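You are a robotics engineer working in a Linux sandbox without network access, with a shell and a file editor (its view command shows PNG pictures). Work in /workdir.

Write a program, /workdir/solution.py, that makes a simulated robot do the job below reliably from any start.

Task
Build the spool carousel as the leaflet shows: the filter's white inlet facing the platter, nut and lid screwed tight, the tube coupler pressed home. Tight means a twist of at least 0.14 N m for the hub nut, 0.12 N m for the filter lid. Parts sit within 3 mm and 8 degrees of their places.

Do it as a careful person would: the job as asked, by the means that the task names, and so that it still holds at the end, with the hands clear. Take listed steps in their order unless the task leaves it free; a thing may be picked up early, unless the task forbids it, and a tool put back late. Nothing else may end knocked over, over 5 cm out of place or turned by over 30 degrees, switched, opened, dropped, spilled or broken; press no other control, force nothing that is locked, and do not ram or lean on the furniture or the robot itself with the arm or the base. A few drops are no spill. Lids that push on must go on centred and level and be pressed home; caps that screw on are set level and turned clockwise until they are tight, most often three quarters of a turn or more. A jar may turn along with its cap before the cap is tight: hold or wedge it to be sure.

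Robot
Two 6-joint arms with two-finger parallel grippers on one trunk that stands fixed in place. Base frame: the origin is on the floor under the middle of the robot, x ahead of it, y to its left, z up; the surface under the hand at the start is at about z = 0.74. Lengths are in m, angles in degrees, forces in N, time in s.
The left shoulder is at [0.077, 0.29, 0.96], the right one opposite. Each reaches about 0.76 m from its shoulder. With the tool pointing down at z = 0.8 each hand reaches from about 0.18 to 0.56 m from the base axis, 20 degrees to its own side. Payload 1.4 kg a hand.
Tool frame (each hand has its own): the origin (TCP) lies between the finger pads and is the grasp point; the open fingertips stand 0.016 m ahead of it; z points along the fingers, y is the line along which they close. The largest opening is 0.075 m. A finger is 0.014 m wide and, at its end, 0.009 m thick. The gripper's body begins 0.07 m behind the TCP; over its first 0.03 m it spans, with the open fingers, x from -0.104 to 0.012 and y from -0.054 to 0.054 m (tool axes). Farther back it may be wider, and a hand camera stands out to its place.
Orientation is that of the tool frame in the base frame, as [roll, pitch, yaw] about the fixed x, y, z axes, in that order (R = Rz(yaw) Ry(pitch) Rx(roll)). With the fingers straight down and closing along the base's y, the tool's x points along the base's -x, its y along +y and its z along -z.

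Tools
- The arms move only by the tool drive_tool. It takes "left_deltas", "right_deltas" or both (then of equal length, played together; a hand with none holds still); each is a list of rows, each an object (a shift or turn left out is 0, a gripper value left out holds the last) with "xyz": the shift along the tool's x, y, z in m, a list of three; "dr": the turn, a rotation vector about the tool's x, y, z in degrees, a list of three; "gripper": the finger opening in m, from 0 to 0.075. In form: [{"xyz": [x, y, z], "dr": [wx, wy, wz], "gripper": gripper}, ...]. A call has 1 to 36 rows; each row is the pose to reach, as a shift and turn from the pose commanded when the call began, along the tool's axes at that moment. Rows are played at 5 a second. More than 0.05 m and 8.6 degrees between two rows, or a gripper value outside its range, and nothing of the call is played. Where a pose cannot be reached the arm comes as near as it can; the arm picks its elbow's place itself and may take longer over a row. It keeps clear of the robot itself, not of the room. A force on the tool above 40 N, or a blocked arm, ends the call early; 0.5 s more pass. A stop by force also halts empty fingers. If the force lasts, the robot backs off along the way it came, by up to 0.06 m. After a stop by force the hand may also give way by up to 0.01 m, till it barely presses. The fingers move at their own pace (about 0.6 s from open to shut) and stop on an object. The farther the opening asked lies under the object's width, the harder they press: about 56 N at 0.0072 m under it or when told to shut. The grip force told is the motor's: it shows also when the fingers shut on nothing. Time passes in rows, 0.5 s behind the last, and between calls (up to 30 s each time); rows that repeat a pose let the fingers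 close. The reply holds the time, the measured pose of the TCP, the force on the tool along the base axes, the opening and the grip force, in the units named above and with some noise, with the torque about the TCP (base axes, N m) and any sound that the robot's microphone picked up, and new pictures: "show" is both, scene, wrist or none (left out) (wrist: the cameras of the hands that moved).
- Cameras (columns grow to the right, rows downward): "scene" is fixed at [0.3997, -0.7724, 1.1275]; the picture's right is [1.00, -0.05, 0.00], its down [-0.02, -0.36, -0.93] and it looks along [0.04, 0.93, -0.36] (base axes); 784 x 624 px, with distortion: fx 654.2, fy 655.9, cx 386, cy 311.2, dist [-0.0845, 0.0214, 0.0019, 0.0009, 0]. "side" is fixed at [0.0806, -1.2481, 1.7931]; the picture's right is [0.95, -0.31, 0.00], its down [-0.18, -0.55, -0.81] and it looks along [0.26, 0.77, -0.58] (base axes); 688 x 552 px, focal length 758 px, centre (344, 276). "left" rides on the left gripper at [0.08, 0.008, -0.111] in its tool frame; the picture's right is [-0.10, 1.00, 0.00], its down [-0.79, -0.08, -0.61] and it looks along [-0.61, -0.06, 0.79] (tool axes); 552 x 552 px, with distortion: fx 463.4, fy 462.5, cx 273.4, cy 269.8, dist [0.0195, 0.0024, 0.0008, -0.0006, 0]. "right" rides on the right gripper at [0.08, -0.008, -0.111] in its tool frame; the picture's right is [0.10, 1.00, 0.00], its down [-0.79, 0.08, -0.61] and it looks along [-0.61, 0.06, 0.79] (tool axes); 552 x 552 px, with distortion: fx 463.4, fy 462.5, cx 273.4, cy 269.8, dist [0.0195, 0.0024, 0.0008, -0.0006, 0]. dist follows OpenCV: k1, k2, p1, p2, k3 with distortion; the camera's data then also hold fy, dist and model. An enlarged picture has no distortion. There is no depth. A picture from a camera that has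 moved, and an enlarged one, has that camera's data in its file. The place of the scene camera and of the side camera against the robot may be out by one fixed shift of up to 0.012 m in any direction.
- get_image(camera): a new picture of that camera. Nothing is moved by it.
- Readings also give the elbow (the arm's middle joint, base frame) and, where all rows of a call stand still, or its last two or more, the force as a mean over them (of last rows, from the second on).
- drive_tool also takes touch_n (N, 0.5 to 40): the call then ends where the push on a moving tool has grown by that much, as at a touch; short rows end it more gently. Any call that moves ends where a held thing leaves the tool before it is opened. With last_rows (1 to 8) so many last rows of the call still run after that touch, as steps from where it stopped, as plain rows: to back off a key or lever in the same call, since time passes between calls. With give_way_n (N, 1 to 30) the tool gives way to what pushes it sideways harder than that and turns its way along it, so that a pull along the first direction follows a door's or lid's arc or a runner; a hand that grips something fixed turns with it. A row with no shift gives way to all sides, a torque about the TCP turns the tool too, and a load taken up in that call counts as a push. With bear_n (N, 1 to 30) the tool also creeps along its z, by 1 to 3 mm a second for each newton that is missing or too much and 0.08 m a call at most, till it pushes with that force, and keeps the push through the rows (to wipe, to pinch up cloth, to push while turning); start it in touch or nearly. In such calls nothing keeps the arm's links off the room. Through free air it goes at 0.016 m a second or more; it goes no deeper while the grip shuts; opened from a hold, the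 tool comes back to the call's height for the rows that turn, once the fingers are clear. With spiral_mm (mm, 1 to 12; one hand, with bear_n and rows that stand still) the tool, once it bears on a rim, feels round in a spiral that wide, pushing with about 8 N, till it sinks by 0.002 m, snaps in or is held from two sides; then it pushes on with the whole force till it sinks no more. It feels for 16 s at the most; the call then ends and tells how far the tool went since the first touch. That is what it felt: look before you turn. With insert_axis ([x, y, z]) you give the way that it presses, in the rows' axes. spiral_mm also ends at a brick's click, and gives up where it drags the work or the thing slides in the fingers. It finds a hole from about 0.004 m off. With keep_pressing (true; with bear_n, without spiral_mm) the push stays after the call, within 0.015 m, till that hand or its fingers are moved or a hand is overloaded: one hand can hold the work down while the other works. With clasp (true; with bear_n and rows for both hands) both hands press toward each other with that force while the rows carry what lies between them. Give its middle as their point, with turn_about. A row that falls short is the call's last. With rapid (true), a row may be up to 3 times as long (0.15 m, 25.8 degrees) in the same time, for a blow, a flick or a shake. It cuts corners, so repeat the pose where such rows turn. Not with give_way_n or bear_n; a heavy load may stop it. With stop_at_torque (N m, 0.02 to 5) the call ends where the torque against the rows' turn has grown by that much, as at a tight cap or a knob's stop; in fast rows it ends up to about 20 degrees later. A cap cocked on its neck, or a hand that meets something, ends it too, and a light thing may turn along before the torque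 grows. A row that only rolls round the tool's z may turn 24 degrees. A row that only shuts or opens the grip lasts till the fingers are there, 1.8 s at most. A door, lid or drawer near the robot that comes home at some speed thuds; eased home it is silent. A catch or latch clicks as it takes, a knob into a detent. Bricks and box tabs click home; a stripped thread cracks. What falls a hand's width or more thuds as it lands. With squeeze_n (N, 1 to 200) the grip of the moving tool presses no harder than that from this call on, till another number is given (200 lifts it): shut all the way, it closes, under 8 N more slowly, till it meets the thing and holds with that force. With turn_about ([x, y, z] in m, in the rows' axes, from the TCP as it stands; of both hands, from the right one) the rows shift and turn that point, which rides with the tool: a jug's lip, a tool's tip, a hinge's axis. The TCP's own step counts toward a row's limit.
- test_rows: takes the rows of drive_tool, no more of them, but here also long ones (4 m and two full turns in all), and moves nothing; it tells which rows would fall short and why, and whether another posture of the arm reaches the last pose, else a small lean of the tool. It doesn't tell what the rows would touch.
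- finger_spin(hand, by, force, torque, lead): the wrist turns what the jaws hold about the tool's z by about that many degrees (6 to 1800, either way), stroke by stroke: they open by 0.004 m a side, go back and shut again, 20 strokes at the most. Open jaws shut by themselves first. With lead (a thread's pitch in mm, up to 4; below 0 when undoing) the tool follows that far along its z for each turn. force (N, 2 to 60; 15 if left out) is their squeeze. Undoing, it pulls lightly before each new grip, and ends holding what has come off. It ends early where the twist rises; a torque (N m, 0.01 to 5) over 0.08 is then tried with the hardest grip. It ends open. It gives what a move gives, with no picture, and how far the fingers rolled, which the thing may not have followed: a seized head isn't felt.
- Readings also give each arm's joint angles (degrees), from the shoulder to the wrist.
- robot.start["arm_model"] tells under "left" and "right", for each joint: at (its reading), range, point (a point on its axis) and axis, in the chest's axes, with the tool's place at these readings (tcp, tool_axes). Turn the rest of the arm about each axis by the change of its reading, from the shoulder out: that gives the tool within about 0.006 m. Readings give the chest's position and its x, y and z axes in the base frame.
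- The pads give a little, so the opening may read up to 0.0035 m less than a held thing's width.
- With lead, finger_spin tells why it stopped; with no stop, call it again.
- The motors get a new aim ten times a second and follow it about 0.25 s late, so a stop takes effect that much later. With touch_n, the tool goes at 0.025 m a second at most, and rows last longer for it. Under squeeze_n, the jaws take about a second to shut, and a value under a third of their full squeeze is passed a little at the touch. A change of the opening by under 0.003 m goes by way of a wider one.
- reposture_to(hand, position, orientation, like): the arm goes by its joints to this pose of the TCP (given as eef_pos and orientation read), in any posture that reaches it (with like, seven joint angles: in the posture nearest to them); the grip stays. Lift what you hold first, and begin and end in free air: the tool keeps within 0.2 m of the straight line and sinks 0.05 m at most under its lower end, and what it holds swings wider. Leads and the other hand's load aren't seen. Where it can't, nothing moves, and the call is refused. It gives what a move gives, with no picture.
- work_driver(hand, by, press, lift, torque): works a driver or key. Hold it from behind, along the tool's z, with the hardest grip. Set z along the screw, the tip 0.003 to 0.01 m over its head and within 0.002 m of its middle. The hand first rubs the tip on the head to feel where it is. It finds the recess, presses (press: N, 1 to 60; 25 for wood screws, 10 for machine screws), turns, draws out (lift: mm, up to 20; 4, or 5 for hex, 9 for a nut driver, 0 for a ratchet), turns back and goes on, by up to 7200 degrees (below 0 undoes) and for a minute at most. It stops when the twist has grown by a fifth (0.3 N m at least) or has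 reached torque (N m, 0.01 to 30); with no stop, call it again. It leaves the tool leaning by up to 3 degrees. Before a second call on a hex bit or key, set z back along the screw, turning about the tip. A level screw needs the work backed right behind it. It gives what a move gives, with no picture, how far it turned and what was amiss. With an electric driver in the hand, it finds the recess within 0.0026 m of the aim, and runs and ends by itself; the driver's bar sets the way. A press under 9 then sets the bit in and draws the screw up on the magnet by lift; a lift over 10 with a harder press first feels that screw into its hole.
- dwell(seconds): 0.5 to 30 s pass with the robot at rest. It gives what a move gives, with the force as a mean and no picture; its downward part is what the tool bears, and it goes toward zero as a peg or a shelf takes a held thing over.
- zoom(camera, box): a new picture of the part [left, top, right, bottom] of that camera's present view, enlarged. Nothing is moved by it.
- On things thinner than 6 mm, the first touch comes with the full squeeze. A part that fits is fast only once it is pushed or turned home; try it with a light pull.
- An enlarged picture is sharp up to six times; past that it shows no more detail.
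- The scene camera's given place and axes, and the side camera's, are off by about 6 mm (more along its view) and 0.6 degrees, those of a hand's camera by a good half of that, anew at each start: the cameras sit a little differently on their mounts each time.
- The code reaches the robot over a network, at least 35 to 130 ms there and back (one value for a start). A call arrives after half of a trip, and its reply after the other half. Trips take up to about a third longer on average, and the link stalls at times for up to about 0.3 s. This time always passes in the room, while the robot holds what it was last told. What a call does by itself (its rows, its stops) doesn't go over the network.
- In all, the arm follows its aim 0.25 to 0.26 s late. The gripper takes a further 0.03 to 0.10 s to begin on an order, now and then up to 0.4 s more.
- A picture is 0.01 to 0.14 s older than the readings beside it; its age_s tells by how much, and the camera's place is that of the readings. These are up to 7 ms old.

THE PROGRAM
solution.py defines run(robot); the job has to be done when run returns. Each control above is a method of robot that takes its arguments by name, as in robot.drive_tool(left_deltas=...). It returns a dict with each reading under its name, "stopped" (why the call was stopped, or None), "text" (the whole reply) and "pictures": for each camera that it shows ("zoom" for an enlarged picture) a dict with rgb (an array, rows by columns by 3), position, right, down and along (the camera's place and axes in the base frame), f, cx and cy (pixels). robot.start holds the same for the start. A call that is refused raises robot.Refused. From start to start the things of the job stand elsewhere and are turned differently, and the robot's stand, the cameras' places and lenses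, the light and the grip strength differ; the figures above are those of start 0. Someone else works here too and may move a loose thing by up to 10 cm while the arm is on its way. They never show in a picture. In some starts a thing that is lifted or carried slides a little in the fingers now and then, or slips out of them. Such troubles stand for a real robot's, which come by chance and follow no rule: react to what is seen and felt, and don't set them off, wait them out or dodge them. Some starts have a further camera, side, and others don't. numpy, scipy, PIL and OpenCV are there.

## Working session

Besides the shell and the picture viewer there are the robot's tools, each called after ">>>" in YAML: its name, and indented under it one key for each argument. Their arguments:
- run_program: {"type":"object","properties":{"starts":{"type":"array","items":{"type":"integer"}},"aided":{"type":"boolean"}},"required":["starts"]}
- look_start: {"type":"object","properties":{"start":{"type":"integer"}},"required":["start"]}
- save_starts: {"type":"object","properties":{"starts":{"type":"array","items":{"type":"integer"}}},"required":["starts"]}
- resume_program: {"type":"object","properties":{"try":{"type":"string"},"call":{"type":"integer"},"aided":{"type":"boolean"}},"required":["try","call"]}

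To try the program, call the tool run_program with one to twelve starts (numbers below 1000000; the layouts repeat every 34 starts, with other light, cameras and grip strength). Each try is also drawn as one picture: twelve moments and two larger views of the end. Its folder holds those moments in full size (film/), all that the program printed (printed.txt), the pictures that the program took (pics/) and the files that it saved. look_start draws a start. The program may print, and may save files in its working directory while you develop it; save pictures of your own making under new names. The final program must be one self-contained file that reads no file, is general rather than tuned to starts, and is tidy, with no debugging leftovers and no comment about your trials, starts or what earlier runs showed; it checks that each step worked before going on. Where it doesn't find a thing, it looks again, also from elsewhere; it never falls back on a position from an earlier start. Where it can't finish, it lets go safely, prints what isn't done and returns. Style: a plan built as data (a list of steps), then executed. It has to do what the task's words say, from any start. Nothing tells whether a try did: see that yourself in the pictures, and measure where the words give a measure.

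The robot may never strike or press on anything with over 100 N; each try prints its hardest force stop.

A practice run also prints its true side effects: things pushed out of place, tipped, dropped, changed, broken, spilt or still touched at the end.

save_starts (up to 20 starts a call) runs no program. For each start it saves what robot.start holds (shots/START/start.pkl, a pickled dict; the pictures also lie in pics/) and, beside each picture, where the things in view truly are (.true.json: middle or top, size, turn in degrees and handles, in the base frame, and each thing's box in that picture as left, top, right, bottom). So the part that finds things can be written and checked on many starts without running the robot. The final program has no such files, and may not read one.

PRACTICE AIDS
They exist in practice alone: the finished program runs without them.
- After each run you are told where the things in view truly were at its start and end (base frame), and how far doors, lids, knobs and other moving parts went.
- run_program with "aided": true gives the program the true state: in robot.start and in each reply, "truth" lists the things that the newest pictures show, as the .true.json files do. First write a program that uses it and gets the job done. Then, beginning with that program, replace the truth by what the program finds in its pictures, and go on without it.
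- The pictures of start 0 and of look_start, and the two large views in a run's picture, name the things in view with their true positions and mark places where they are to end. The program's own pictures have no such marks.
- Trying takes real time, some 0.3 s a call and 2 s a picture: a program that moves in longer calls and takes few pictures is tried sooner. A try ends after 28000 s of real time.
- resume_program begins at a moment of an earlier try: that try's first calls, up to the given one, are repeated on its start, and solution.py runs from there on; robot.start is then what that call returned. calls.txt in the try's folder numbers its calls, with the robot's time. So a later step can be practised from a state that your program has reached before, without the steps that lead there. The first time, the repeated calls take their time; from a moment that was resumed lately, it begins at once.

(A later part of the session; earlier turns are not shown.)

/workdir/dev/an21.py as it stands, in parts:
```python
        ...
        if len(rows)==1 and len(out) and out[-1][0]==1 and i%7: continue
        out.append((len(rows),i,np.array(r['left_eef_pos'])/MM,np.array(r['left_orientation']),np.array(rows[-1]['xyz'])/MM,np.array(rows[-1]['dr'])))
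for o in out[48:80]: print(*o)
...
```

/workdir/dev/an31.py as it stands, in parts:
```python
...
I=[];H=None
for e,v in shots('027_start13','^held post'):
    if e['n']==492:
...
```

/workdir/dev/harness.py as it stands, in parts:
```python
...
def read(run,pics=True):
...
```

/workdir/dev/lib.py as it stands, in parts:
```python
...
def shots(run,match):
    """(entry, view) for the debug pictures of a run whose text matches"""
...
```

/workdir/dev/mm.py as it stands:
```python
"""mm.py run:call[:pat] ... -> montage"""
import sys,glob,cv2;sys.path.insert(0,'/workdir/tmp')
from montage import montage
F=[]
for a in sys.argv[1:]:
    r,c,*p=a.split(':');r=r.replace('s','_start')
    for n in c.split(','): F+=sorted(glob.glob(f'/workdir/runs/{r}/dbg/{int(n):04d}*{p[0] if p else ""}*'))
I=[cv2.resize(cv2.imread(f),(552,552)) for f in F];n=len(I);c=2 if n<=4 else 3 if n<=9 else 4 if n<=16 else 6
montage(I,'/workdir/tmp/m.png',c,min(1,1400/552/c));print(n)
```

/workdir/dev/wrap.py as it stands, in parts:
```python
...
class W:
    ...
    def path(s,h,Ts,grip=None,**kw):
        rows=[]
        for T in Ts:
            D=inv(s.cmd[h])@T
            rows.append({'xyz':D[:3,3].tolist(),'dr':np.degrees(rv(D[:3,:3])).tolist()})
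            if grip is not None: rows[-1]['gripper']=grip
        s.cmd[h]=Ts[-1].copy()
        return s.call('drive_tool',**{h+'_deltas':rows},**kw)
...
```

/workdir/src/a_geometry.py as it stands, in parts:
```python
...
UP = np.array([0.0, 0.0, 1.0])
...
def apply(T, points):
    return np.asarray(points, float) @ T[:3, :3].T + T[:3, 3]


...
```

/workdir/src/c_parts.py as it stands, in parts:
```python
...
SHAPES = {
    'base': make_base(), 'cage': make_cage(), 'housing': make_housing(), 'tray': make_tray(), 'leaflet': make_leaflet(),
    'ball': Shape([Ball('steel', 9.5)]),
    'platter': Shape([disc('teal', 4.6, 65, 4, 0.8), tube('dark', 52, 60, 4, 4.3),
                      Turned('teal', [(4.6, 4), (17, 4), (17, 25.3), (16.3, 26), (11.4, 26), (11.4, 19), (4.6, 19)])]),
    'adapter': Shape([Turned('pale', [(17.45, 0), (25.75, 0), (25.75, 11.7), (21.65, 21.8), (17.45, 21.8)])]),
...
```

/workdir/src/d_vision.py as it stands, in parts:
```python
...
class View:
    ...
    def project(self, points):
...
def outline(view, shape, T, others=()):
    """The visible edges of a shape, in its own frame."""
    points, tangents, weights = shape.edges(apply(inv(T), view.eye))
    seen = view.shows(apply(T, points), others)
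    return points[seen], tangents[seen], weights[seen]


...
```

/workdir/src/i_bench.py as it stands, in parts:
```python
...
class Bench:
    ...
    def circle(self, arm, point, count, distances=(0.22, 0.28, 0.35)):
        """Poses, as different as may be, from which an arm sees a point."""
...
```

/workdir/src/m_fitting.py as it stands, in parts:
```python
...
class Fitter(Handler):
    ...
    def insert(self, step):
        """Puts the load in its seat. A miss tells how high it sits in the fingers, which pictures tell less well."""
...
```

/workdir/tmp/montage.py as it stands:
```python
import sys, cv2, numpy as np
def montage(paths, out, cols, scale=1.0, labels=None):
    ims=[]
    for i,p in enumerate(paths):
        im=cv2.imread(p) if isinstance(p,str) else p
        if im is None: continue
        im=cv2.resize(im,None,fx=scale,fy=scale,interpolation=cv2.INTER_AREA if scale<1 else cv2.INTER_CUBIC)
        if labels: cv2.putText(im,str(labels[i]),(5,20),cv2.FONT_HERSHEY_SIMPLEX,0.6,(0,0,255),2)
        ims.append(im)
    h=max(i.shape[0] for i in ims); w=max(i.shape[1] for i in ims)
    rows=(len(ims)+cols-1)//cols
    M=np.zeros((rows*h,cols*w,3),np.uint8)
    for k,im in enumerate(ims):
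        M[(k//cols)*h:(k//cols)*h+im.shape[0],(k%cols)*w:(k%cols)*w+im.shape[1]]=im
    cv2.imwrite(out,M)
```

```bash
cd /workdir; awk '/STEP housing/{p=1} /STEP felt/{exit} p{print}' runs/028_start21/log.txt | grep -v -E 'settled|press|eased' | cut -c1-110 | head -64
```

```text
[511] STEP housing t 970.9
[511] housing right 0.22 at 283 -305 772 yaw -12 pitch -5 
[513]   measure housing 0.81 0.95 209 (0.4 -0.0 -0.6 | -0.2 -0.2 0.0)
[513]   measure housing 0.89 0.98 213 (0.4 0.0 -0.6 | -0.2 -0.2 22.7)
[513]   measure housing 0.23 0.68 177 (-22.6 4.0 16.0 | -39.9 85.0 -49.5)
[513]   measure housing 0.20 0.71 185 (-20.9 -0.8 16.0 | -108.5 32.1 -108.4)
[513]   measure housing 0.22 0.69 177 (-20.6 3.8 16.0 | 94.0 43.6 87.8)
[513]   grasp 0.22 at 283 -306 772 yaw -13 pitch -5
[516]   measure housing 0.79 0.96 204 (0.7 0.1 -0.3 | -0.0 -0.2 -0.2)
[516]   measure housing 0.86 0.98 208 (0.6 0.2 -0.0 | 0.0 0.0 22.6)
[516]   measure housing 0.22 0.71 176 (-20.2 -0.2 16.6 | -44.7 81.5 -44.1)
[516]   measure housing 0.28 0.74 188 (-20.1 1.7 16.6 | -108.5 37.8 -112.2)
[516]   measure housing 0.24 0.72 177 (-20.1 1.7 16.6 | 93.7 45.6 89.3)
[516]   grasp 0.22 at 284 -305 772 yaw -13 pitch -5
[518]   down [-0.22 -0.21 -0.03] q3 131
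[519]   shut 30.7 24.8 [ 0.19 -0.21 -0.15]
[520]   put 0.21 at 328 -75 881 yaw -254 pitch -5
[522]   held 0.70 163 (0.5 0.7 -0.7 | -0.2 0.3 -0.1)
[522]   slid 0.70 164 (0.6 0.7 -0.9 | -0.2 0.3 0.6)
[522]   base 0.92 206 (-0.1 -0.0 -0.5 | 0.1 -0.0 -0.0) z -0.0
[522]   close 0.94 376 (-0.0 0.1 0.1 | 0.0 0.0 -0.0)
[525]   held 0.70 166 (0.4 0.9 -0.5 | -0.1 0.2 0.7)
[525]   slid 0.72 164 (0.5 0.8 -0.5 | -0.3 0.2 0.8)
[525]   base 0.92 195 (-1.0 -1.1 -0.7 | -0.1 0.0 0.1) z -0.6
[525]   close 0.93 344 (0.0 -0.0 0.1 | -0.1 0.0 -0.0)
[525]   before [ 1.6   0.4  20.44] q3 97
[526]   sunk to 8: [ 1.31 -0.37 11.54] [0.8 0.4 3.6] 
[526]   MISS
[528]   held 0.71 163 (0.6 -0.1 -1.4 | -0.0 0.1 -0.9)
[528]   slid 0.71 163 (0.7 -0.1 -1.5 | -0.0 0.1 -0.9)
[528]   base 0.90 194 (0.9 0.6 0.9 | 0.1 -0.0 -0.0) z 0.4
[528]   close 0.92 349 (-0.0 0.0 0.1 | -0.1 -0.0 -0.0)
[531]   held 0.68 178 (0.6 0.4 -1.2 | 0.1 0.0 -0.1)
[531]   slid 0.70 177 (0.6 0.4 -1.3 | 0.1 0.1 -0.1)
[531]   base 0.73 194 (-0.4 -0.3 -1.0 | 0.1 -0.0 -0.0) z -0.5
[531]   close 0.85 342 (0.0 -0.5 0.0 | -0.2 0.1 -0.0)
[531]   before [ 0.23  0.78 19.8 ] q3 97
[532]   sunk to 8: [ 1.83  0.24 12.09] [1.  2.6 4.4] 
[532]   MISS
[534]   held 0.70 166 (0.3 -0.3 -1.2 | -0.0 0.0 0.1)
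[534]   slid 0.70 165 (0.4 -0.3 -1.4 | -0.0 0.1 0.0)
[534]   base 0.93 194 (0.3 0.5 0.9 | 0.1 0.0 0.1) z 0.4
[534]   close 0.92 349 (-0.0 0.0 0.1 | -0.1 -0.1 -0.1)
[537]   held 0.69 178 (0.6 -0.1 -1.3 | -0.0 -0.0 0.1)
[537]   slid 0.71 176 (0.6 -0.1 -1.5 | -0.0 0.0 -0.7)
[537]   base 0.89 193 (-0.6 -0.4 -1.4 | 0.1 -0.0 0.0) z -0.9
[537]   close 0.92 341 (0.0 0.0 0.1 | -0.1 0.0 -0.0)
[537]   before [ 1.04  1.39 20.01] q3 97
[538]   sunk to 8: [ 0.84  0.24 11.79] [0.7 2.5 3.9] 
[538]   MISS
[540]   held 0.69 166 (0.4 -0.1 -1.2 | 0.0 -0.0 -0.1)
[540]   slid 0.71 164 (0.4 -0.1 -1.4 | 0.0 0.0 -0.2)
[540]   base 0.90 202 (0.7 0.2 1.2 | 0.1 0.0 -0.0) z 0.3
[540]   close 0.92 365 (-0.0 0.0 0.1 | -0.0 0.0 -0.0)
[543]   held 0.68 179 (0.5 0.2 -1.2 | -0.0 -0.1 -0.0)
[543]   slid 0.69 177 (0.5 0.2 -1.3 | -0.0 -0.0 -0.1)
[543]   base 0.90 194 (-1.1 -0.0 -1.3 | -0.0 -0.0 0.1) z -0.8
[543]   close 0.91 344 (0.0 -0.0 0.1 | -0.1 -0.0 -0.0)
[543]   before [ 0.83 -0.23 19.69] q3 97
[544]   sunk to 8: [-0.1  -0.09 11.69] [0.7 1.1 3.8] 
[544]   MISS
[546]   held 0.67 178 (0.7 -0.0 -1.3 | -0.0 0.1 0.2)
[546]   slid 0.69 177 (0.8 -0.0 -1.4 | -0.0 0.2 0.1)
[546]   base 0.90 196 (0.1 0.8 0.8 | 0.1 -0.0 0.1) z 0.2
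```

```bash
cd /workdir; python3 dev/mm.py 028s21:513,516:housing_ 028s21:525,531:held 028s17:463:post 028s17:475,486,523:held; ls runs/028_start21/dbg | grep -E '^051[36]'
```

```text
8
0513_139_housing.jpg
0513_140_housing.jpg
0513_141_housing.jpg
0513_142_housing.jpg
0513_143_housing.jpg
0516_144_housing.jpg
0516_145_housing.jpg
0516_146_housing.jpg
0516_147_housing.jpg
0516_148_housing.jpg
```

```bash
cd /workdir; python3 - <<'E'
import sys,glob,cv2
sys.path.insert(0,'/workdir/tmp')
from montage import montage
F=[sorted(glob.glob('runs/028_start21/dbg/0516*'))[i] for i in (0,1)]+glob.glob('runs/028_start21/dbg/0531*held*')+sorted(glob.glob('runs/028_start17/dbg/0463*'))[:1]+[glob.glob(f'runs/028_start17/dbg/{n:04d}*held*')[0] for n in (475,486,523,596)  if glob.glob(f'runs/028_start17/dbg/{n:04d}*held*')]+glob.glob('runs/028_start17/dbg/060[2-8]*held*')[:2]
I=[cv2.resize(cv2.imread(f),(552,552)) for f in F[:9]];montage(I,'tmp/m.png',3,0.85)
E
```

```text
(no output)
```

View /workdir/tmp/m.png

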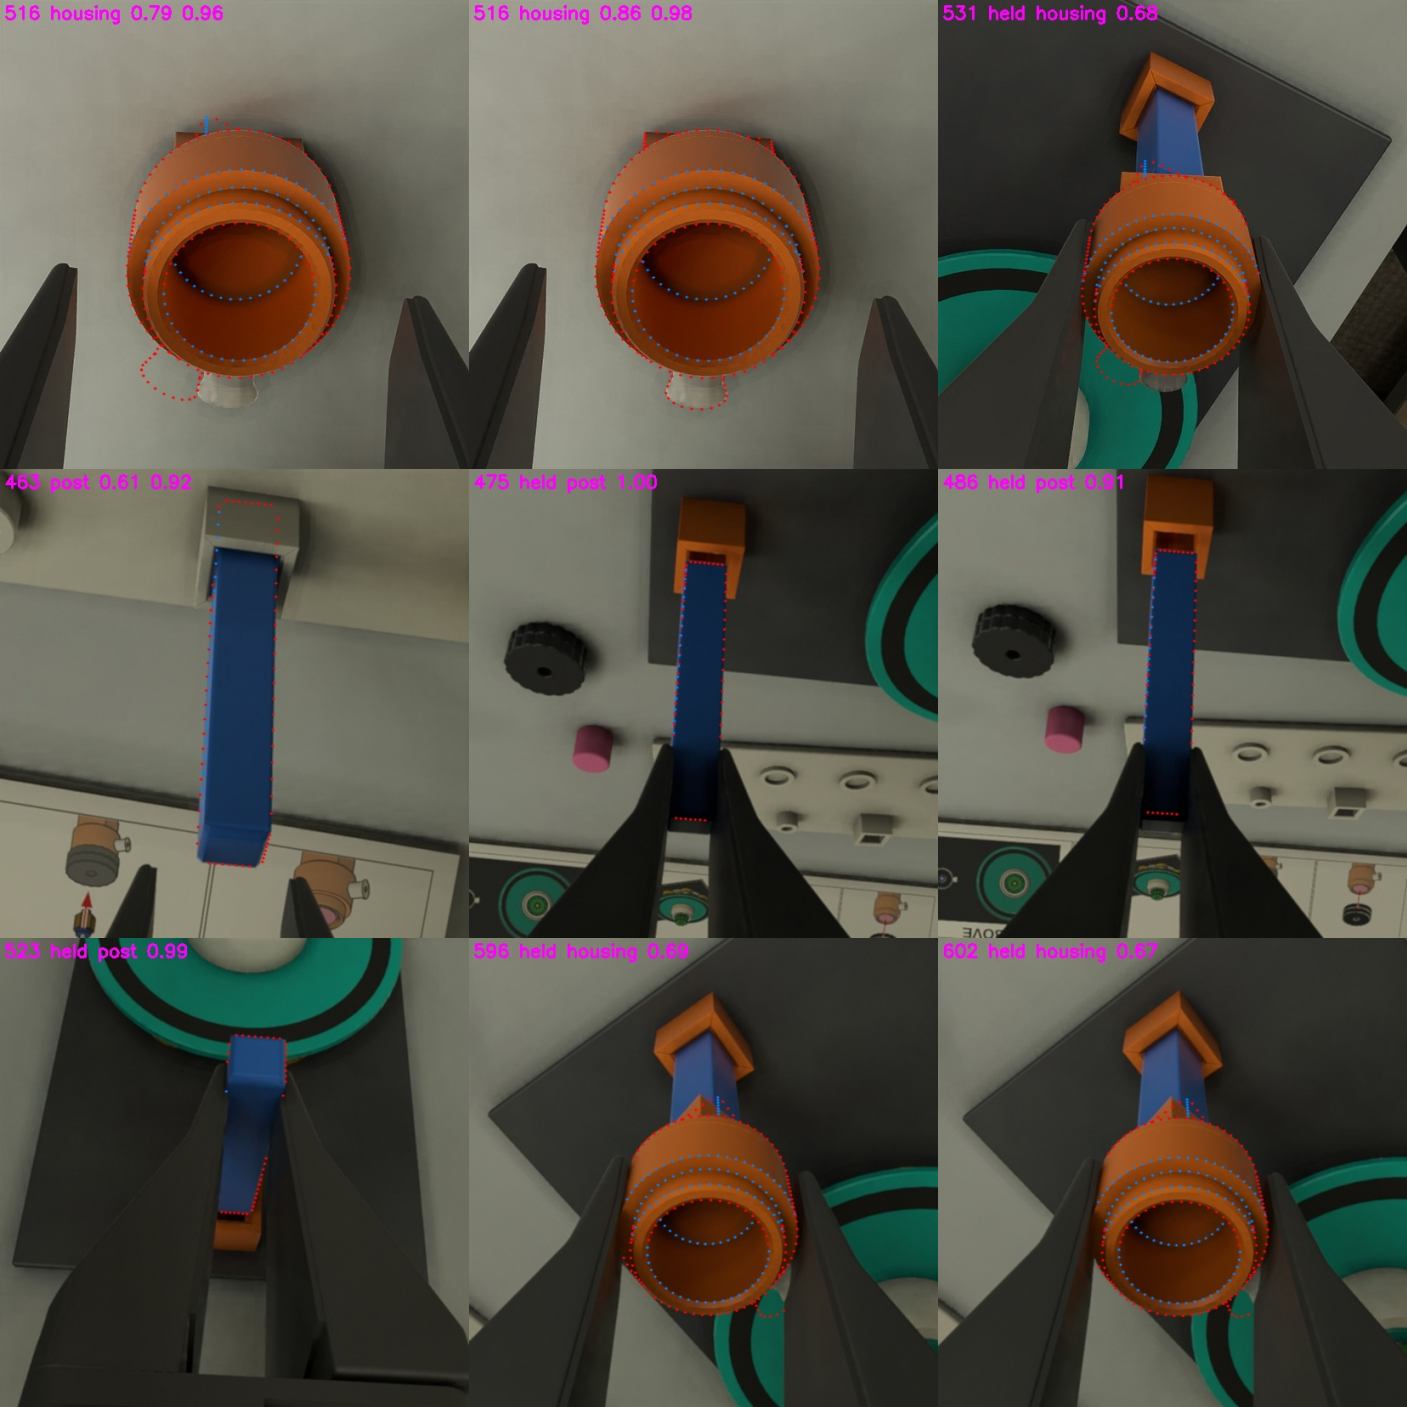

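```bash
cd /workdir/dev; cat lib.py | head -50; cat > an33.py <<'E'
from lib import *
sys.path.insert(0,'/workdir/tmp')
from montage import montage
I=[]
for run in sys.argv[1:]:
  k=0
  for e,v in shots(run,'^held post'):
    k+=1
    if k>int(os.environ.get('K',1)): break
    u,w=v.project(apply(e['T'],UP*.078)).astype(int)
    im=(255*(v.rgb/255.)**.45).astype(np.uint8)[max(w-70,0):w+70,max(u-70,0):u+70,::-1].copy()
    im=cv2.resize(im,(420,420),interpolation=cv2.INTER_CUBIC)
    p,_,_=outline(v,SHAPES['post'],e['T'])
    for x,y in (v.project(apply(e['T'],p))-[max(u-70,0),max(w-70,0)])*3+1: cv2.circle(im,(int(x),int(y)),2,(0,0,255),-1)
    cv2.putText(im,f"{run} {e['n']}",(5,20),0,.6,(255,0,255),2);I.append(im)
montage(I,'/workdir/tmp/m.png',4,.8)
E
python3 an33.py 028_start{15,16,17,18,19,20,21,22}
```

```text
"""loads the src files into one namespace (development only)"""
import glob,os,sys,pickle,time
sys.path.insert(0,'/workdir/tmp')
from montage import montage
for _f in sorted(glob.glob(os.environ.get('SRC','/workdir/src')+'/[a-y]_*.py')):
    exec(compile(open(_f).read(),_f,'exec'),globals())
np.set_printoptions(precision=2,suppress=True,linewidth=190)
def overlay(view,items,sc=1.0,box=None,r=1):
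    im=cv2.resize(view.rgb[:,:,::-1].copy(),None,fx=sc,fy=sc,interpolation=cv2.INTER_CUBIC)
    for k,it in enumerate(items):
        shape,T=it[:2];P,D,w=outline(view,shape,T,it[2] if len(it)>2 else ())
        if len(P)==0: continue
        for p,x in zip(view.project(apply(T,P)),w):
            cv2.circle(im,tuple(int(round(v*8)) for v in (p+.5)*sc-.5),8*r,[(0,0,255),(255,0,255),(0,255,0)][k%3] if x>.9 else (255,128,0),-1,cv2.LINE_AA,3)
    if box is not None:
        c=(view.project(box[0])*sc).astype(int);h=int(box[1]/view.pixel_size(box[0])*sc)
        im=cv2.getRectSubPix(im,(2*h,2*h),tuple(map(float,c)));im=cv2.resize(im,(box[2],box[2]),interpolation=cv2.INTER_AREA)
    return im
from harness import *
def load_run(run):
    """calibrated arms and all wrist views of a run"""
    out=pickle.load(open(f'/workdir/runs/{run}/out.pkl','rb'));R=Replay(run)
    A={h:Arm(R,h,s) for h,s in(('left',1),('right',-1))}
    for h,a in A.items(): a.mount=out[h]['mount'];a.white=out[h]['white'];a.adjust(out[h]['errors'])
    V={}
    for i,(nm,kw,r) in enumerate(read(run)):
        if nm in('drive_tool','reposture_to') and isinstance(r,dict):
            h=kw.get('hand') or ('left' if 'left_deltas' in kw else 'right');a=A[h];a.take(r)
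            if h in r['pictures']: V[i]=a.look();V[i].who=h
    for h,a in A.items():
        balance_white(a,[v for v in V.values() if v.who==h][:8])
    for i,v in V.items(): V[i]=A[v.who].view(*v.source);V[i].who=v.who
    return out,A,V
import json,re
NAMES={'ball cage':'cage','spool platter':'platter','ball bearing':'bearing','brass washer':'washer','filter post':'post','hub adapter':'adapter','filter housing':'housing','hub nut':'nut','felt wiper':'felt','steel ball':'ball','carousel base':'base'}
def truth(run,base):
    """true start poses, carried into the frame in which the base is at `base`"""
    s=int(re.search(r'start(\d+)',run).group(1))%34
    th=json.load(open(f'/workdir/shots/{s}/pics/000_scene.true.json'))['things']
    P=[(NAMES.get(t['name'],t['name']),pose(rot(UP*t['yaw']*DEG),[*t['centre'][:2],t['foot_top_z'][0]]),t) for t in th]
    G=base@inv(P[0][1]@at(-34))
    return [(n,G@T,t) for n,T,t in P[1:]]
def mosaic(V,h=0,xr=(.8,.1),yr=(.62,-.62),px=.001):
    X,Y=np.meshgrid(np.arange(*xr,-px),np.arange(*yr,-px),indexing='ij');P=np.stack([X,Y,0*X+TABLE+h],-1)
    acc=np.zeros(P.shape);best=np.zeros(X.shape)
    for v in V:
        uv=v.project(P);ok=cv2.resize(v.shows(P[::5,::5].reshape(-1,3)).reshape(P[::5,::5].shape[:2]).astype(np.uint8),X.shape[::-1],interpolation=cv2.INTER_NEAREST)>0
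        w=ok/(.1+np.linalg.norm(P[...,:2]-v.eye[:2],axis=-1));m=w>best;best[m]=w[m];acc[m]=v.sample(v.balanced,uv)[m]
    return np.clip(acc[:,:,::-1]*1.1,0,255).astype(np.uint8)
def shots(run,match):
```

View /workdir/tmp/m.png

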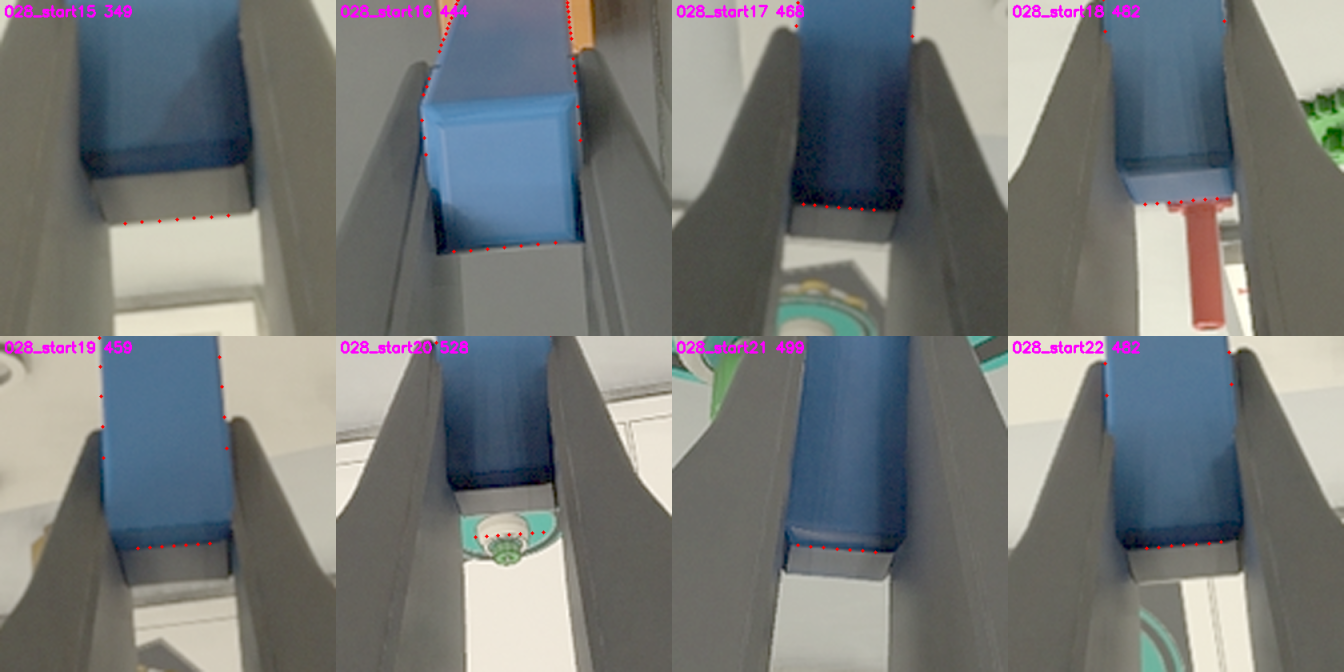

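```bash
cd /workdir; grep -E 'found|STEP|TROUBLE|VIA|ball (left|right)|measure ball|stop' runs/028_start15/log.txt | awk -F'[][]' '$2<345' | cut -c1-110 | tail -n +8| head -90; grep -n -i -E 'stop|force' runs/028_start15/calls.txt | head -5 | cut -c1-250
```

```text
[41] found housing 0.69 [ 353.57 -261.27  740.  ] 
[41] found nut 0.61 [305.98 -71.1  740.  ] 
[41] found felt 0.68 [ 580.72 -171.45  740.  ] 
[41] found coupler 0.57 [ 443.23 -196.8   740.  ] 
[41] found adapter 0.62 [382.64 -82.25 740.  ] 
[41] found lid 0.79 [ 533.21 -250.4   740.  ] 
[41] found ball 0.95 [308.26  61.07 740.  ] 
[41] found ball 0.93 [556.47 253.   740.  ] 
[41] found ball 0.92 [ 472.98 -130.8   740.  ] 
[41] found ball 0.88 [671.2   78.73 740.  ] 
[41] found ball 0.77 [315.03 263.03 740.  ] 
[41] found ball 0.73 [595.38 -25.5  746.  ] 
[41] STEP cage t 146.1
[59] STEP ball t 210.6
[59] ball left 2.24 at 316 263 760 yaw -10 pitch -5 
[61]   measure ball 0.82 1.00 40 (0.6 3.0 -0.4 | -0.0 0.0 -7.1)
[64]   measure ball 0.75 1.00 40 (0.7 0.2 -0.3 | 0.0 0.0 -0.0)
[78]   measure ball 0.72 1.00 40 (-0.2 0.5 -0.1 | 0.7 0.0 7.1)
[78] STEP ball t 243.5
[78] ball left 2.24 at 309 61 760 yaw -10 pitch -5 
[80]   measure ball 0.46 1.00 40 (-1.1 2.7 -0.0 | 0.0 0.0 0.0)
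[83]   measure ball 0.56 1.00 40 (1.2 1.2 0.0 | 0.0 0.0 0.0)
[97]   measure ball 0.60 1.00 40 (-0.8 0.4 -0.0 | 0.0 -0.4 0.0)
[97] STEP ball t 276.1
[97] ball left 2.69 at 555 253 760 yaw -10 pitch 10 
[99]   measure ball 0.71 1.00 40 (0.7 3.7 -0.1 | -0.0 0.0 -3.0)
[102]   measure ball 0.59 1.00 40 (-0.3 0.1 -0.1 | -0.0 0.0 -3.2)
[117]   measure ball 0.62 1.00 40 (-0.9 -0.9 0.0 | 0.0 0.1 -0.0)
[117] STEP ball t 307.2
[117] ball left 4.51 at 469 -127 759 yaw -50 pitch 30 
[119]   measure ball 0.40 1.00 40 (-2.2 4.9 -0.1 | -0.0 -0.0 5.9)
[122]   measure ball 0.62 1.00 40 (0.6 1.1 -0.5 | 0.0 -0.0 6.1)
[137]   measure ball 0.53 1.00 40 (-0.4 0.8 0.0 | 0.1 -0.0 -0.0)
[137] STEP ball t 341.6
[137] ball left 4.10 at 590 -22 765 yaw -30 pitch 35 
[139]   measure ball 0.56 1.00 40 (-1.8 4.6 -0.3 | 0.0 0.0 9.2)
[142]   measure ball 0.43 0.66 40 (-3.2 3.0 0.1 | 0.0 0.0 -0.2)
[157]   measure ball 0.83 1.00 40 (-0.3 0.9 -0.1 | 0.4 -0.4 2.1)
[157] STEP ball t 373.1
[159]   measure ball 0.63 0.54 40 (-0.5 4.3 0.1 | -0.0 0.0 -7.9)
[159] ball left 6.89 at 663 84 759 yaw -8 pitch 35 VIA [0.38 0.26]
[161]   measure ball 0.06 0.07 40 (10.1 -0.4 -0.0 | 0.0 -0.0 -0.0)
[223] TROUBLE the ball was not where it had been seen
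[238] found ball 0.73 [670.22  79.21 740.  ] 
[240]   measure ball 0.67 0.53 40 (-0.8 3.7 -0.0 | -0.0 -0.0 7.1)
[240] ball left 7.34 at 663 84 758 yaw -3 pitch 35 VIA [0.38 0.26]
[242]   measure ball 0.14 0.15 40 (12.8 -14.8 0.0 | 0.0 -0.0 -0.0)
[253] found ball 0.4 [158.13  49.44 740.  ] 
[253] TROUBLE the ball was not where it had been seen
[257]   measure ball 0.07 0.08 40 (5.9 -8.5 0.0 | 0.0 -0.0 0.0)
[318] TROUBLE the ball was not where it had been seen
[333] found ball 0.71 [671.22  78.72 740.  ] 
[335]   measure ball 0.62 0.51 40 (0.4 3.4 -0.0 | -0.0 -0.0 -9.9)
[335] post left 9.37 at 587 76 821 yaw -10 pitch 25 VIA [0.38 0.3 ]
```

```bash
cd /workdir; python3 dev/mm.py 028s15:142,159,161,242,335:ball  028s16:460:housing 028s20:711:coupler; awk '/^\[335\] post left/{p=1} p{print;n++} n>34{exit}' runs/028_start15/log.txt | cut -c1-120; cd dev; python3 - <<'E'
from harness import *
for i,(nm,kw,r) in enumerate(read('028_start15')):
    if isinstance(r,dict) and r.get('stopped') or not isinstance(r,dict): print(i+1,nm,str(kw)[:200],r['stopped'] if isinstance(r,dict) else r)
E
```

```text
11
[335] post left 9.37 at 587 76 821 yaw -10 pitch 25 VIA [0.38 0.3 ]
[337]   measure post 0.81 0.99 58 (4.2 -2.0 -0.8 | 0.0 -0.3 8.5)
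[337]   measure post 0.81 0.98 58 (4.0 -2.0 -0.7 | 0.2 -0.2 -81.5)
[337]   measure post 0.48 0.99 46 (82.2 -20.5 0.0 | -81.2 -54.1 67.7)
[337]   grasp 1.75 at 590 73 820 yaw -2 pitch 30
[340]   measure post 0.91 0.99 58 (-1.6 1.1 -0.3 | 0.1 -0.1 -0.6)
[340]   grasp 1.72 at 588 74 820 yaw -2 pitch 30
[345]   down [0.4  0.46 2.1 ] q3 61
[346]   shut 11.2 24.1 [0.68 0.48 2.37]
[347]   put 0.43 at 375 300 839 yaw 0 pitch 30
[349]   held 0.90 63 (-0.7 0.2 -0.7 | 0.0 1.4 -0.3)
[353] ball left 5.16 at 669 81 758 yaw -30 pitch 40 
[355]   measure ball 0.50 0.81 40 (-2.9 6.4 -0.3 | 0.0 0.0 7.4)
[355]   grasp 5.40 at 666 85 758 yaw -33 pitch 40
[358]   measure ball 0.53 0.86 40 (-1.5 2.0 -0.2 | 0.0 -0.0 8.9)
[358]   grasp 5.82 at 664 86 757 yaw -24 pitch 40
[360]   down [-0.77  0.64  0.35] q3 52
[361]   shut 17.2 23.7 [-0.63  0.76  2.62]
[362]   put 0.25 at 424 80 838 yaw -42 pitch -0
[364]   held 0.94 28 (-0.3 0.4 -1.5 | -0.1 -0.2 -0.0)
[364]   base 0.80 278 (-0.1 0.1 -0.2 | 0.1 0.1 -0.1) z 0.1
[364]   close 0.75 502 (0.0 0.0 0.2 | 0.0 -0.1 0.0)
[365]   measure cage 0.61 0.99 569 (-0.1 0.2 0.1 | -0.2 -0.0 -0.4)
[366]   settled [-0.79  0.32  8.74]
[368]   held 0.46 26 (-0.5 -0.1 -0.9 | 0.0 -0.3 -0.0)
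[368]   slid 0.86 26 (0.3 -0.1 -3.7 | 0.2 5.3 0.4)
[368]   base 0.76 200 (-0.1 -0.4 -1.1 | 0.0 0.1 0.1) z -0.8
[368]   close 0.77 219 (0.2 0.0 -0.1 | -0.1 0.0 -0.1)
[369]   measure cage 0.68 0.99 564 (-0.1 -0.0 -0.0 | -0.0 0.0 0.1)
[369]   before [-0.66 -0.07  7.74] q3 76
[370]   sunk to 4: [-0.45  0.86  4.1 ] [ 2.7 -2.8 -0.8] stops so far: 1, the hardest at 40 N
[372]   base 0.77 197 (0.7 0.6 1.2 | 0.1 -0.2 0.1) z 0.2
[373]   measure ball 0.82 1.00 33 (-1.1 0.9 -0.0 | 0.2 0.6 -4.1)
[373] STEP platter t 893.7
[373] platter left 0.72 at 537 410 766 yaw 4 pitch 5 
163 drive_tool {'left_deltas': [{'xyz': [-0.0333, 0.0059, -0.0308], 'dr': [0.76, -2.23, -0.85], 'gripper': 0.075}, {'xyz': [-0.0453, 0.0066, -0.0523], 'dr': [0.75, -2.22, -0.85]}, {'xyz': [-0.0496, 0.0087, -0.0719], stopped in row 5 (left hand): the force on the tool passed its limit at 40 N (the readings are from after the stop); the commanded pose is now the measured one
```

View /workdir/tmp/m.png

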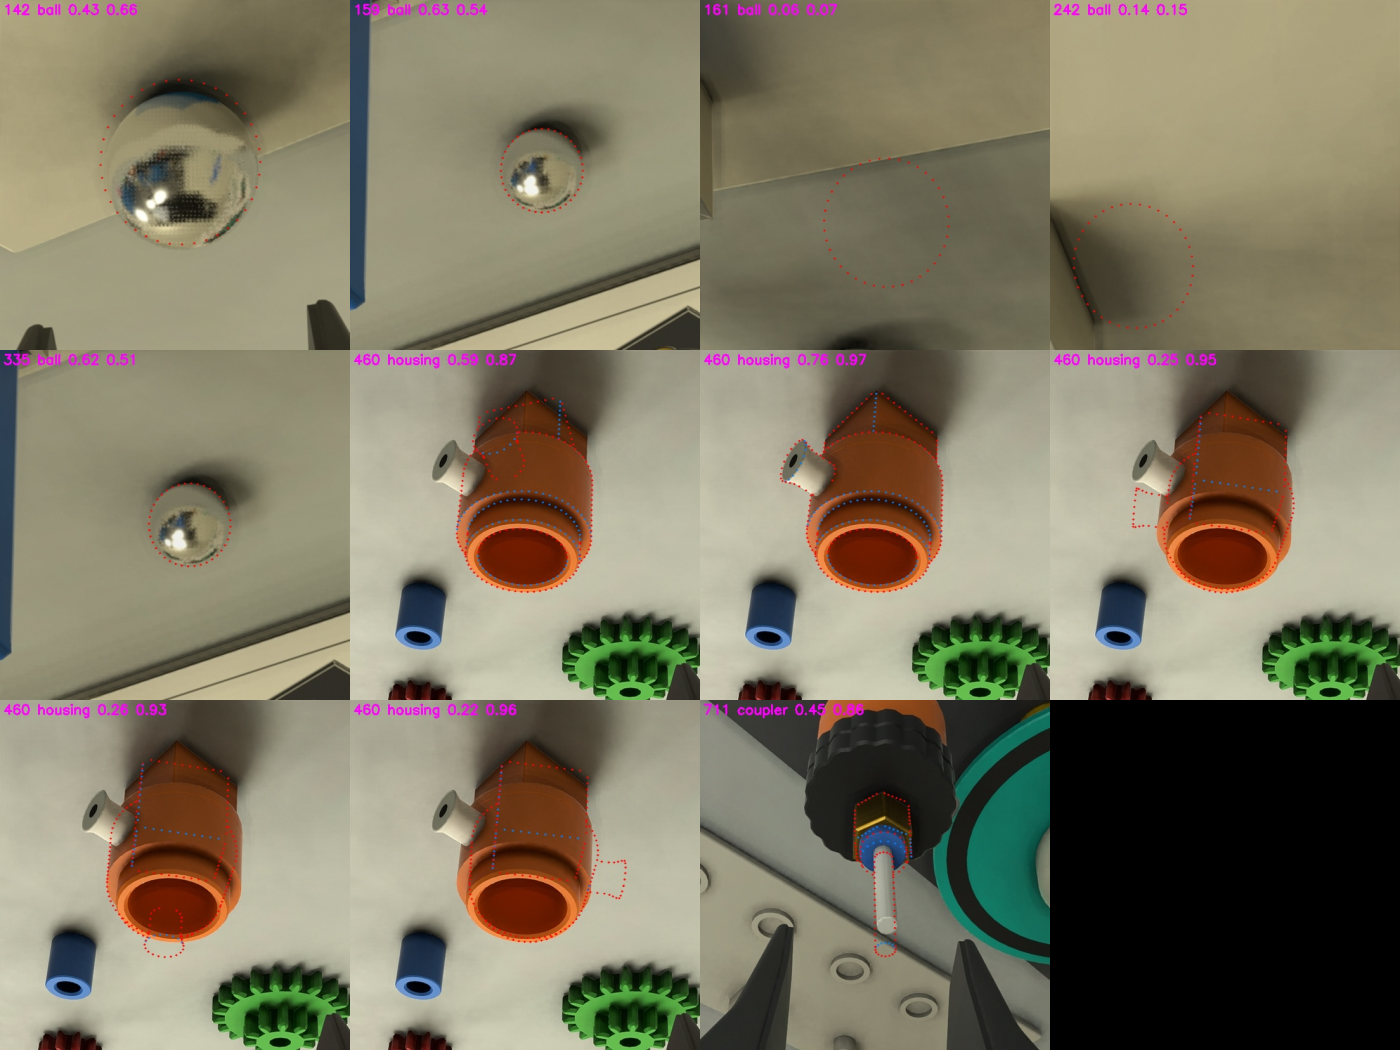

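```bash
cd /workdir; grep -E '^\[41\] found (leaf|tray|post)' runs/028_start15/log.txt; awk '/STEP coupler/{p=1} p{print}' runs/028_start20/log.txt | grep -v -E 'close|settled' | cut -c1-110 | head -44;  cd dev; python3 - <<'E'
from lib import *
I=[]
for i,(nm,kw,r) in enumerate(read('028_start15')):
    if 158<=i+1<=165 or 240<=i+1<=244:
        print(i+1,nm,[r.get(k) for k in('left_eef_pos','left_wrist_force','left_torque')], r.get('heard'))
        if i+1 in(160,163,241) and 'left' in r.get('pictures',{}): I.append(np.asarray(r['pictures']['left']['rgb'])[:,:,::-1])
    if i>245: break
montage(I,'/workdir/tmp/m.png',3,.8)
E
```

```text
[41] found leaflet 0.5 [765.82 -33.45 740.  ] 
[41] found post 0.27 [592.68  74.66 746.  ] 
[41] found tray 0.54 [564.62  76.29 740.  ] 
[683] STEP coupler t 1233.2
[683] coupler right 3.20 at 535 -81 767 yaw 14 pitch 15 
[685]   measure coupler 0.93 0.96 123 (4.9 0.3 -0.1 | 0.1 -0.1 -1.4)
[685]   grasp 3.24 at 537 -82 766 yaw 19 pitch 15
[688]   measure coupler 0.86 0.96 127 (-0.3 -1.0 -0.2 | 0.0 0.1 -0.1)
[688]   grasp 3.23 at 537 -83 766 yaw 19 pitch 15
[690]   down [ 0.44  0.33 -1.15] q3 52
[691]   shut 12.7 26.1 [ 1.14  0.38 -0.02]
[692]   put 1.78 at 433 11 905 yaw 38 pitch 15
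[694]   held 0.86 119 (-0.7 0.0 -1.0 | 0.4 -0.1 -0.8)
[694]   base 0.89 143 (0.9 -0.0 -0.8 | -0.0 0.1 -0.2) z -0.2
[694]   measure lid 0.90 0.98 81 (0.5 0.3 -0.3 | -0.1 0.1 0.1)
[699]   held 0.88 119 (-1.0 -0.1 -0.9 | 0.3 0.1 -1.3)
[699]   base 0.83 171 (-0.4 -0.0 -0.6 | -0.1 -0.0 -0.0) z -0.6
[699]   measure lid 0.86 0.98 63 (0.5 0.2 0.0 | 0.1 -0.0 -0.0)
[699]   before [-0.16 -0.35 10.74] q3 57
[700]   sunk to 0: [4.63 3.57 6.55] [5.9 4.  2.6] 
[701]   press 3 [2.35 1.51 6.39] [-5.8 -4.7  1.5] 
[702]   press 7 [0.7  0.09 5.85] [3.5 4.2 5.6] 
[703]   press 11 [1.48 0.74 4.66] [-2.7 -2.   9.3] 
[704]   press 15 [0.82 0.12 3.95] [-0.6  0.1 14. ] 
[705]   press 19 [ 0.8  -0.06 -3.95] [ 2.7  2.5 18.9] 
[706]   press 23 [-2.17 -2.15 -6.21] [ 1.3  0.4 21.5] 
[707]   press 27 [ -3.59  -2.66 -11.31] [-1.1 -2.2 26.5] 
[708]   eased [-1.19 -0.22 -2.36]
[710]   base 0.89 127 (0.9 -0.3 0.0 | -0.1 0.2 -0.1) z -0.6
[711]   measure coupler 0.45 0.86 126 (-1.9 -0.8 4.0 | -2.2 0.0 11.9)
[711] TROUBLE the coupler stands too high
[713]   base 0.92 102 (0.0 0.4 0.1 | 0.0 0.0 0.0) z -0.5
[714]   measure coupler 0.54 0.90 126 (-2.9 -1.9 5.1 | -0.1 -2.8 1.1)
[718]   measure coupler 0.42 0.68 128 (-2.9 -2.5 -0.0 | 0.2 -0.2 -22.9)
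[718]   grasp 2.69 at 432 11 881 yaw -33 pitch 10
[721]   measure coupler 0.43 0.76 126 (-1.0 0.0 -0.1 | -0.1 0.0 2.4)
[721]   grasp 2.67 at 431 11 881 yaw -30 pitch 10
[723]   down [ 0.06 -0.07 -0.46] q3 59
[724]   shut 12.7 22.8 [ 0.69 -0.37  2.18]
[725]   press 3 [-1.7  -0.57  4.74] [-5.6  3.8  0.8] 
[726]   press 7 [-1.75  1.82  2.57] [0.4 0.  5.1] 
[727]   press 11 [-1.41  1.75 -1.63] [-7.9  5.1  9.1] heard: snap
[728]   press 15 [-3.13  2.76 -3.23] [ 3.1 -2.4 14.4] 
[729]   eased [ 0.95 -0.55 -0.57]
[731]   base 0.76 113 (0.0 0.3 0.7 | 0.1 -0.1 0.2) z 0.2
[732]   measure coupler 0.89 0.74 126 (-1.4 -0.3 1.6 | -0.8 -1.4 8.2)
[733] END real 2349
158 zoom [None, None, None] None
159 drive_tool [[0.5785, 0.1093, 0.8697], [-3.7, 1.1, 0.0], [0.06, 0.04, 0.01]] None
160 zoom [None, None, None] None
161 drive_tool [[0.6655, 0.0712, 0.8101], [-13.2, 5.3, 0.6], [-0.04, -0.07, -0.07]] None
162 zoom [None, None, None] None
163 drive_tool [[0.6314, 0.0885, 0.8276], [-1.8, 0.6, -1.3], [0.03, 0.11, -0.01]] None
164 reposture_to [[0.6291, 0.0886, 0.8191], [11.6, -4.2, 0.2], [0.02, 0.08, -0.03]] None
165 drive_tool [[0.6147, 0.2186, 0.8398], [2.6, -0.1, 1.7], [0.02, 0.05, 0.01]] None
240 drive_tool [[0.577, 0.1114, 0.8708], [-6.3, 2.4, 0.6], [-0.01, 0.03, -0.07]] None
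241 zoom [None, None, None] None
242 drive_tool [[0.6741, 0.0729, 0.8313], [-10.7, 4.3, 3.2], [-0.02, 0.15, -0.08]] None
243 zoom [None, None, None] None
244 drive_tool [[0.5623, 0.1195, 0.8589], [8.7, -4.6, 1.1], [0.01, 0.05, 0.03]] None
```

View /workdir/tmp/m.png

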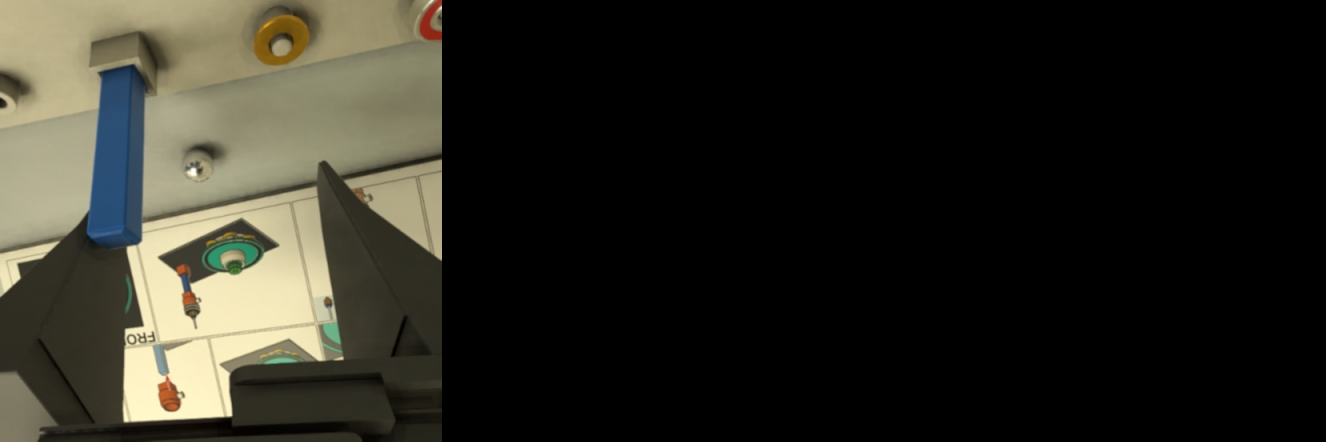

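```bash
cd /workdir/dev; python3 - <<'E'
from lib import *
I=[];aim=None
for i,(nm,kw,r) in enumerate(read('028_start15')):
    if i+1 in(159,161,163,242,244,354,355,356) and 'left' in r.get('pictures',{}):
        im=np.asarray(r['pictures']['left']['rgb'])[:,:,::-1].copy();cv2.putText(im,str(i+1),(5,25),0,.8,(255,0,255),2);I.append(im)
        print(i+1,r['left_eef_pos'],r['left_orientation'],r['left_joint angles'],r['left_grip_width'],len(kw['left_deltas']),kw['left_deltas'][-1]);print(r['text'][:0],[ (k,v) for k,v in r.items() if k not in('pictures','text') and not k.startswith(('left_','right_','chest'))])
    if i>245: break
montage(I,'/workdir/tmp/m.png',3,.8)
E
```

```text
159 [0.5785, 0.1093, 0.8697] [-179.9, 30.4, 161.7] [20.3, 48.9, 0.0, 62.7, 38.0, 91.0, 1.7] 0.0751 18 {'xyz': [0.0314, 0.199, -0.0455], 'dr': [-14.03, -24.92, -71.87]}
 [('stopped', None), ('t', 378.4), ("left joints allow a turn about the tool's z of", [120.0, -120.0])]
161 [0.6655, 0.0712, 0.8101] [-177.9, 40.5, 174.9] [22.1, 74.7, 0.0, 30.9, 34.7, 98.9, 13.0] 0.0751 11 {'xyz': [-0.0457, -0.0123, 0.1004], 'dr': [-6.0, -9.41, -9.86]}
 [('stopped', None), ('t', 386.8), ("left joints allow a turn about the tool's z of", [130.0, -100.0])]
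163 [0.6314, 0.0885, 0.8276] [179.9, 32.0, 173.5] [21.6, 71.1, 0.0, 30.4, 47.4, 98.0, 12.9] 0.0751 12 {'xyz': [0.043, 0.0389, -0.1166], 'dr': [5.76, 10.32, 10.39]}
 [('stopped', 'stopped in row 5 (left hand): the force on the tool passed its limit at 40 N (the readings are from after the stop); the commanded pose is now the measured one'), ('t', 389.2), ("left joints allow a turn about the tool's z of", [130.0, -100.0]), ('stops so far', '1, the hardest at 40 N'), ('stopped in row 5 (left hand)', 'the force on the tool passed its limit at 40 N (the readings are from after the stop); the commanded pose is now the measured one')]
242 [0.6741, 0.0729, 0.8313] [-175.6, 42.9, -178.2] [22.1, 74.4, 0.0, 27.9, 36.1, 101.9, 17.7] 0.0751 11 {'xyz': [-0.0464, -0.0059, 0.1005], 'dr': [-8.26, -9.47, -14.99]}
 [('stopped', None), ('t', 594.3), ("left joints allow a turn about the tool's z of", [60.0, -100.0]), ('stops so far', '1, the hardest at 40 N')]
244 [0.5623, 0.1195, 0.8589] [-179.8, 28.8, 162.3] [19.9, 45.9, 0.0, 69.9, 35.3, 90.8, 1.9] 0.0751 12 {'xyz': [0.0413, 0.0398, -0.1155], 'dr': [8.71, 10.42, 15.49]}
 [('stopped', None), ('t', 598.0), ("left joints allow a turn about the tool's z of", [120.0, -120.0]), ('stops so far', '1, the hardest at 40 N')]
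```

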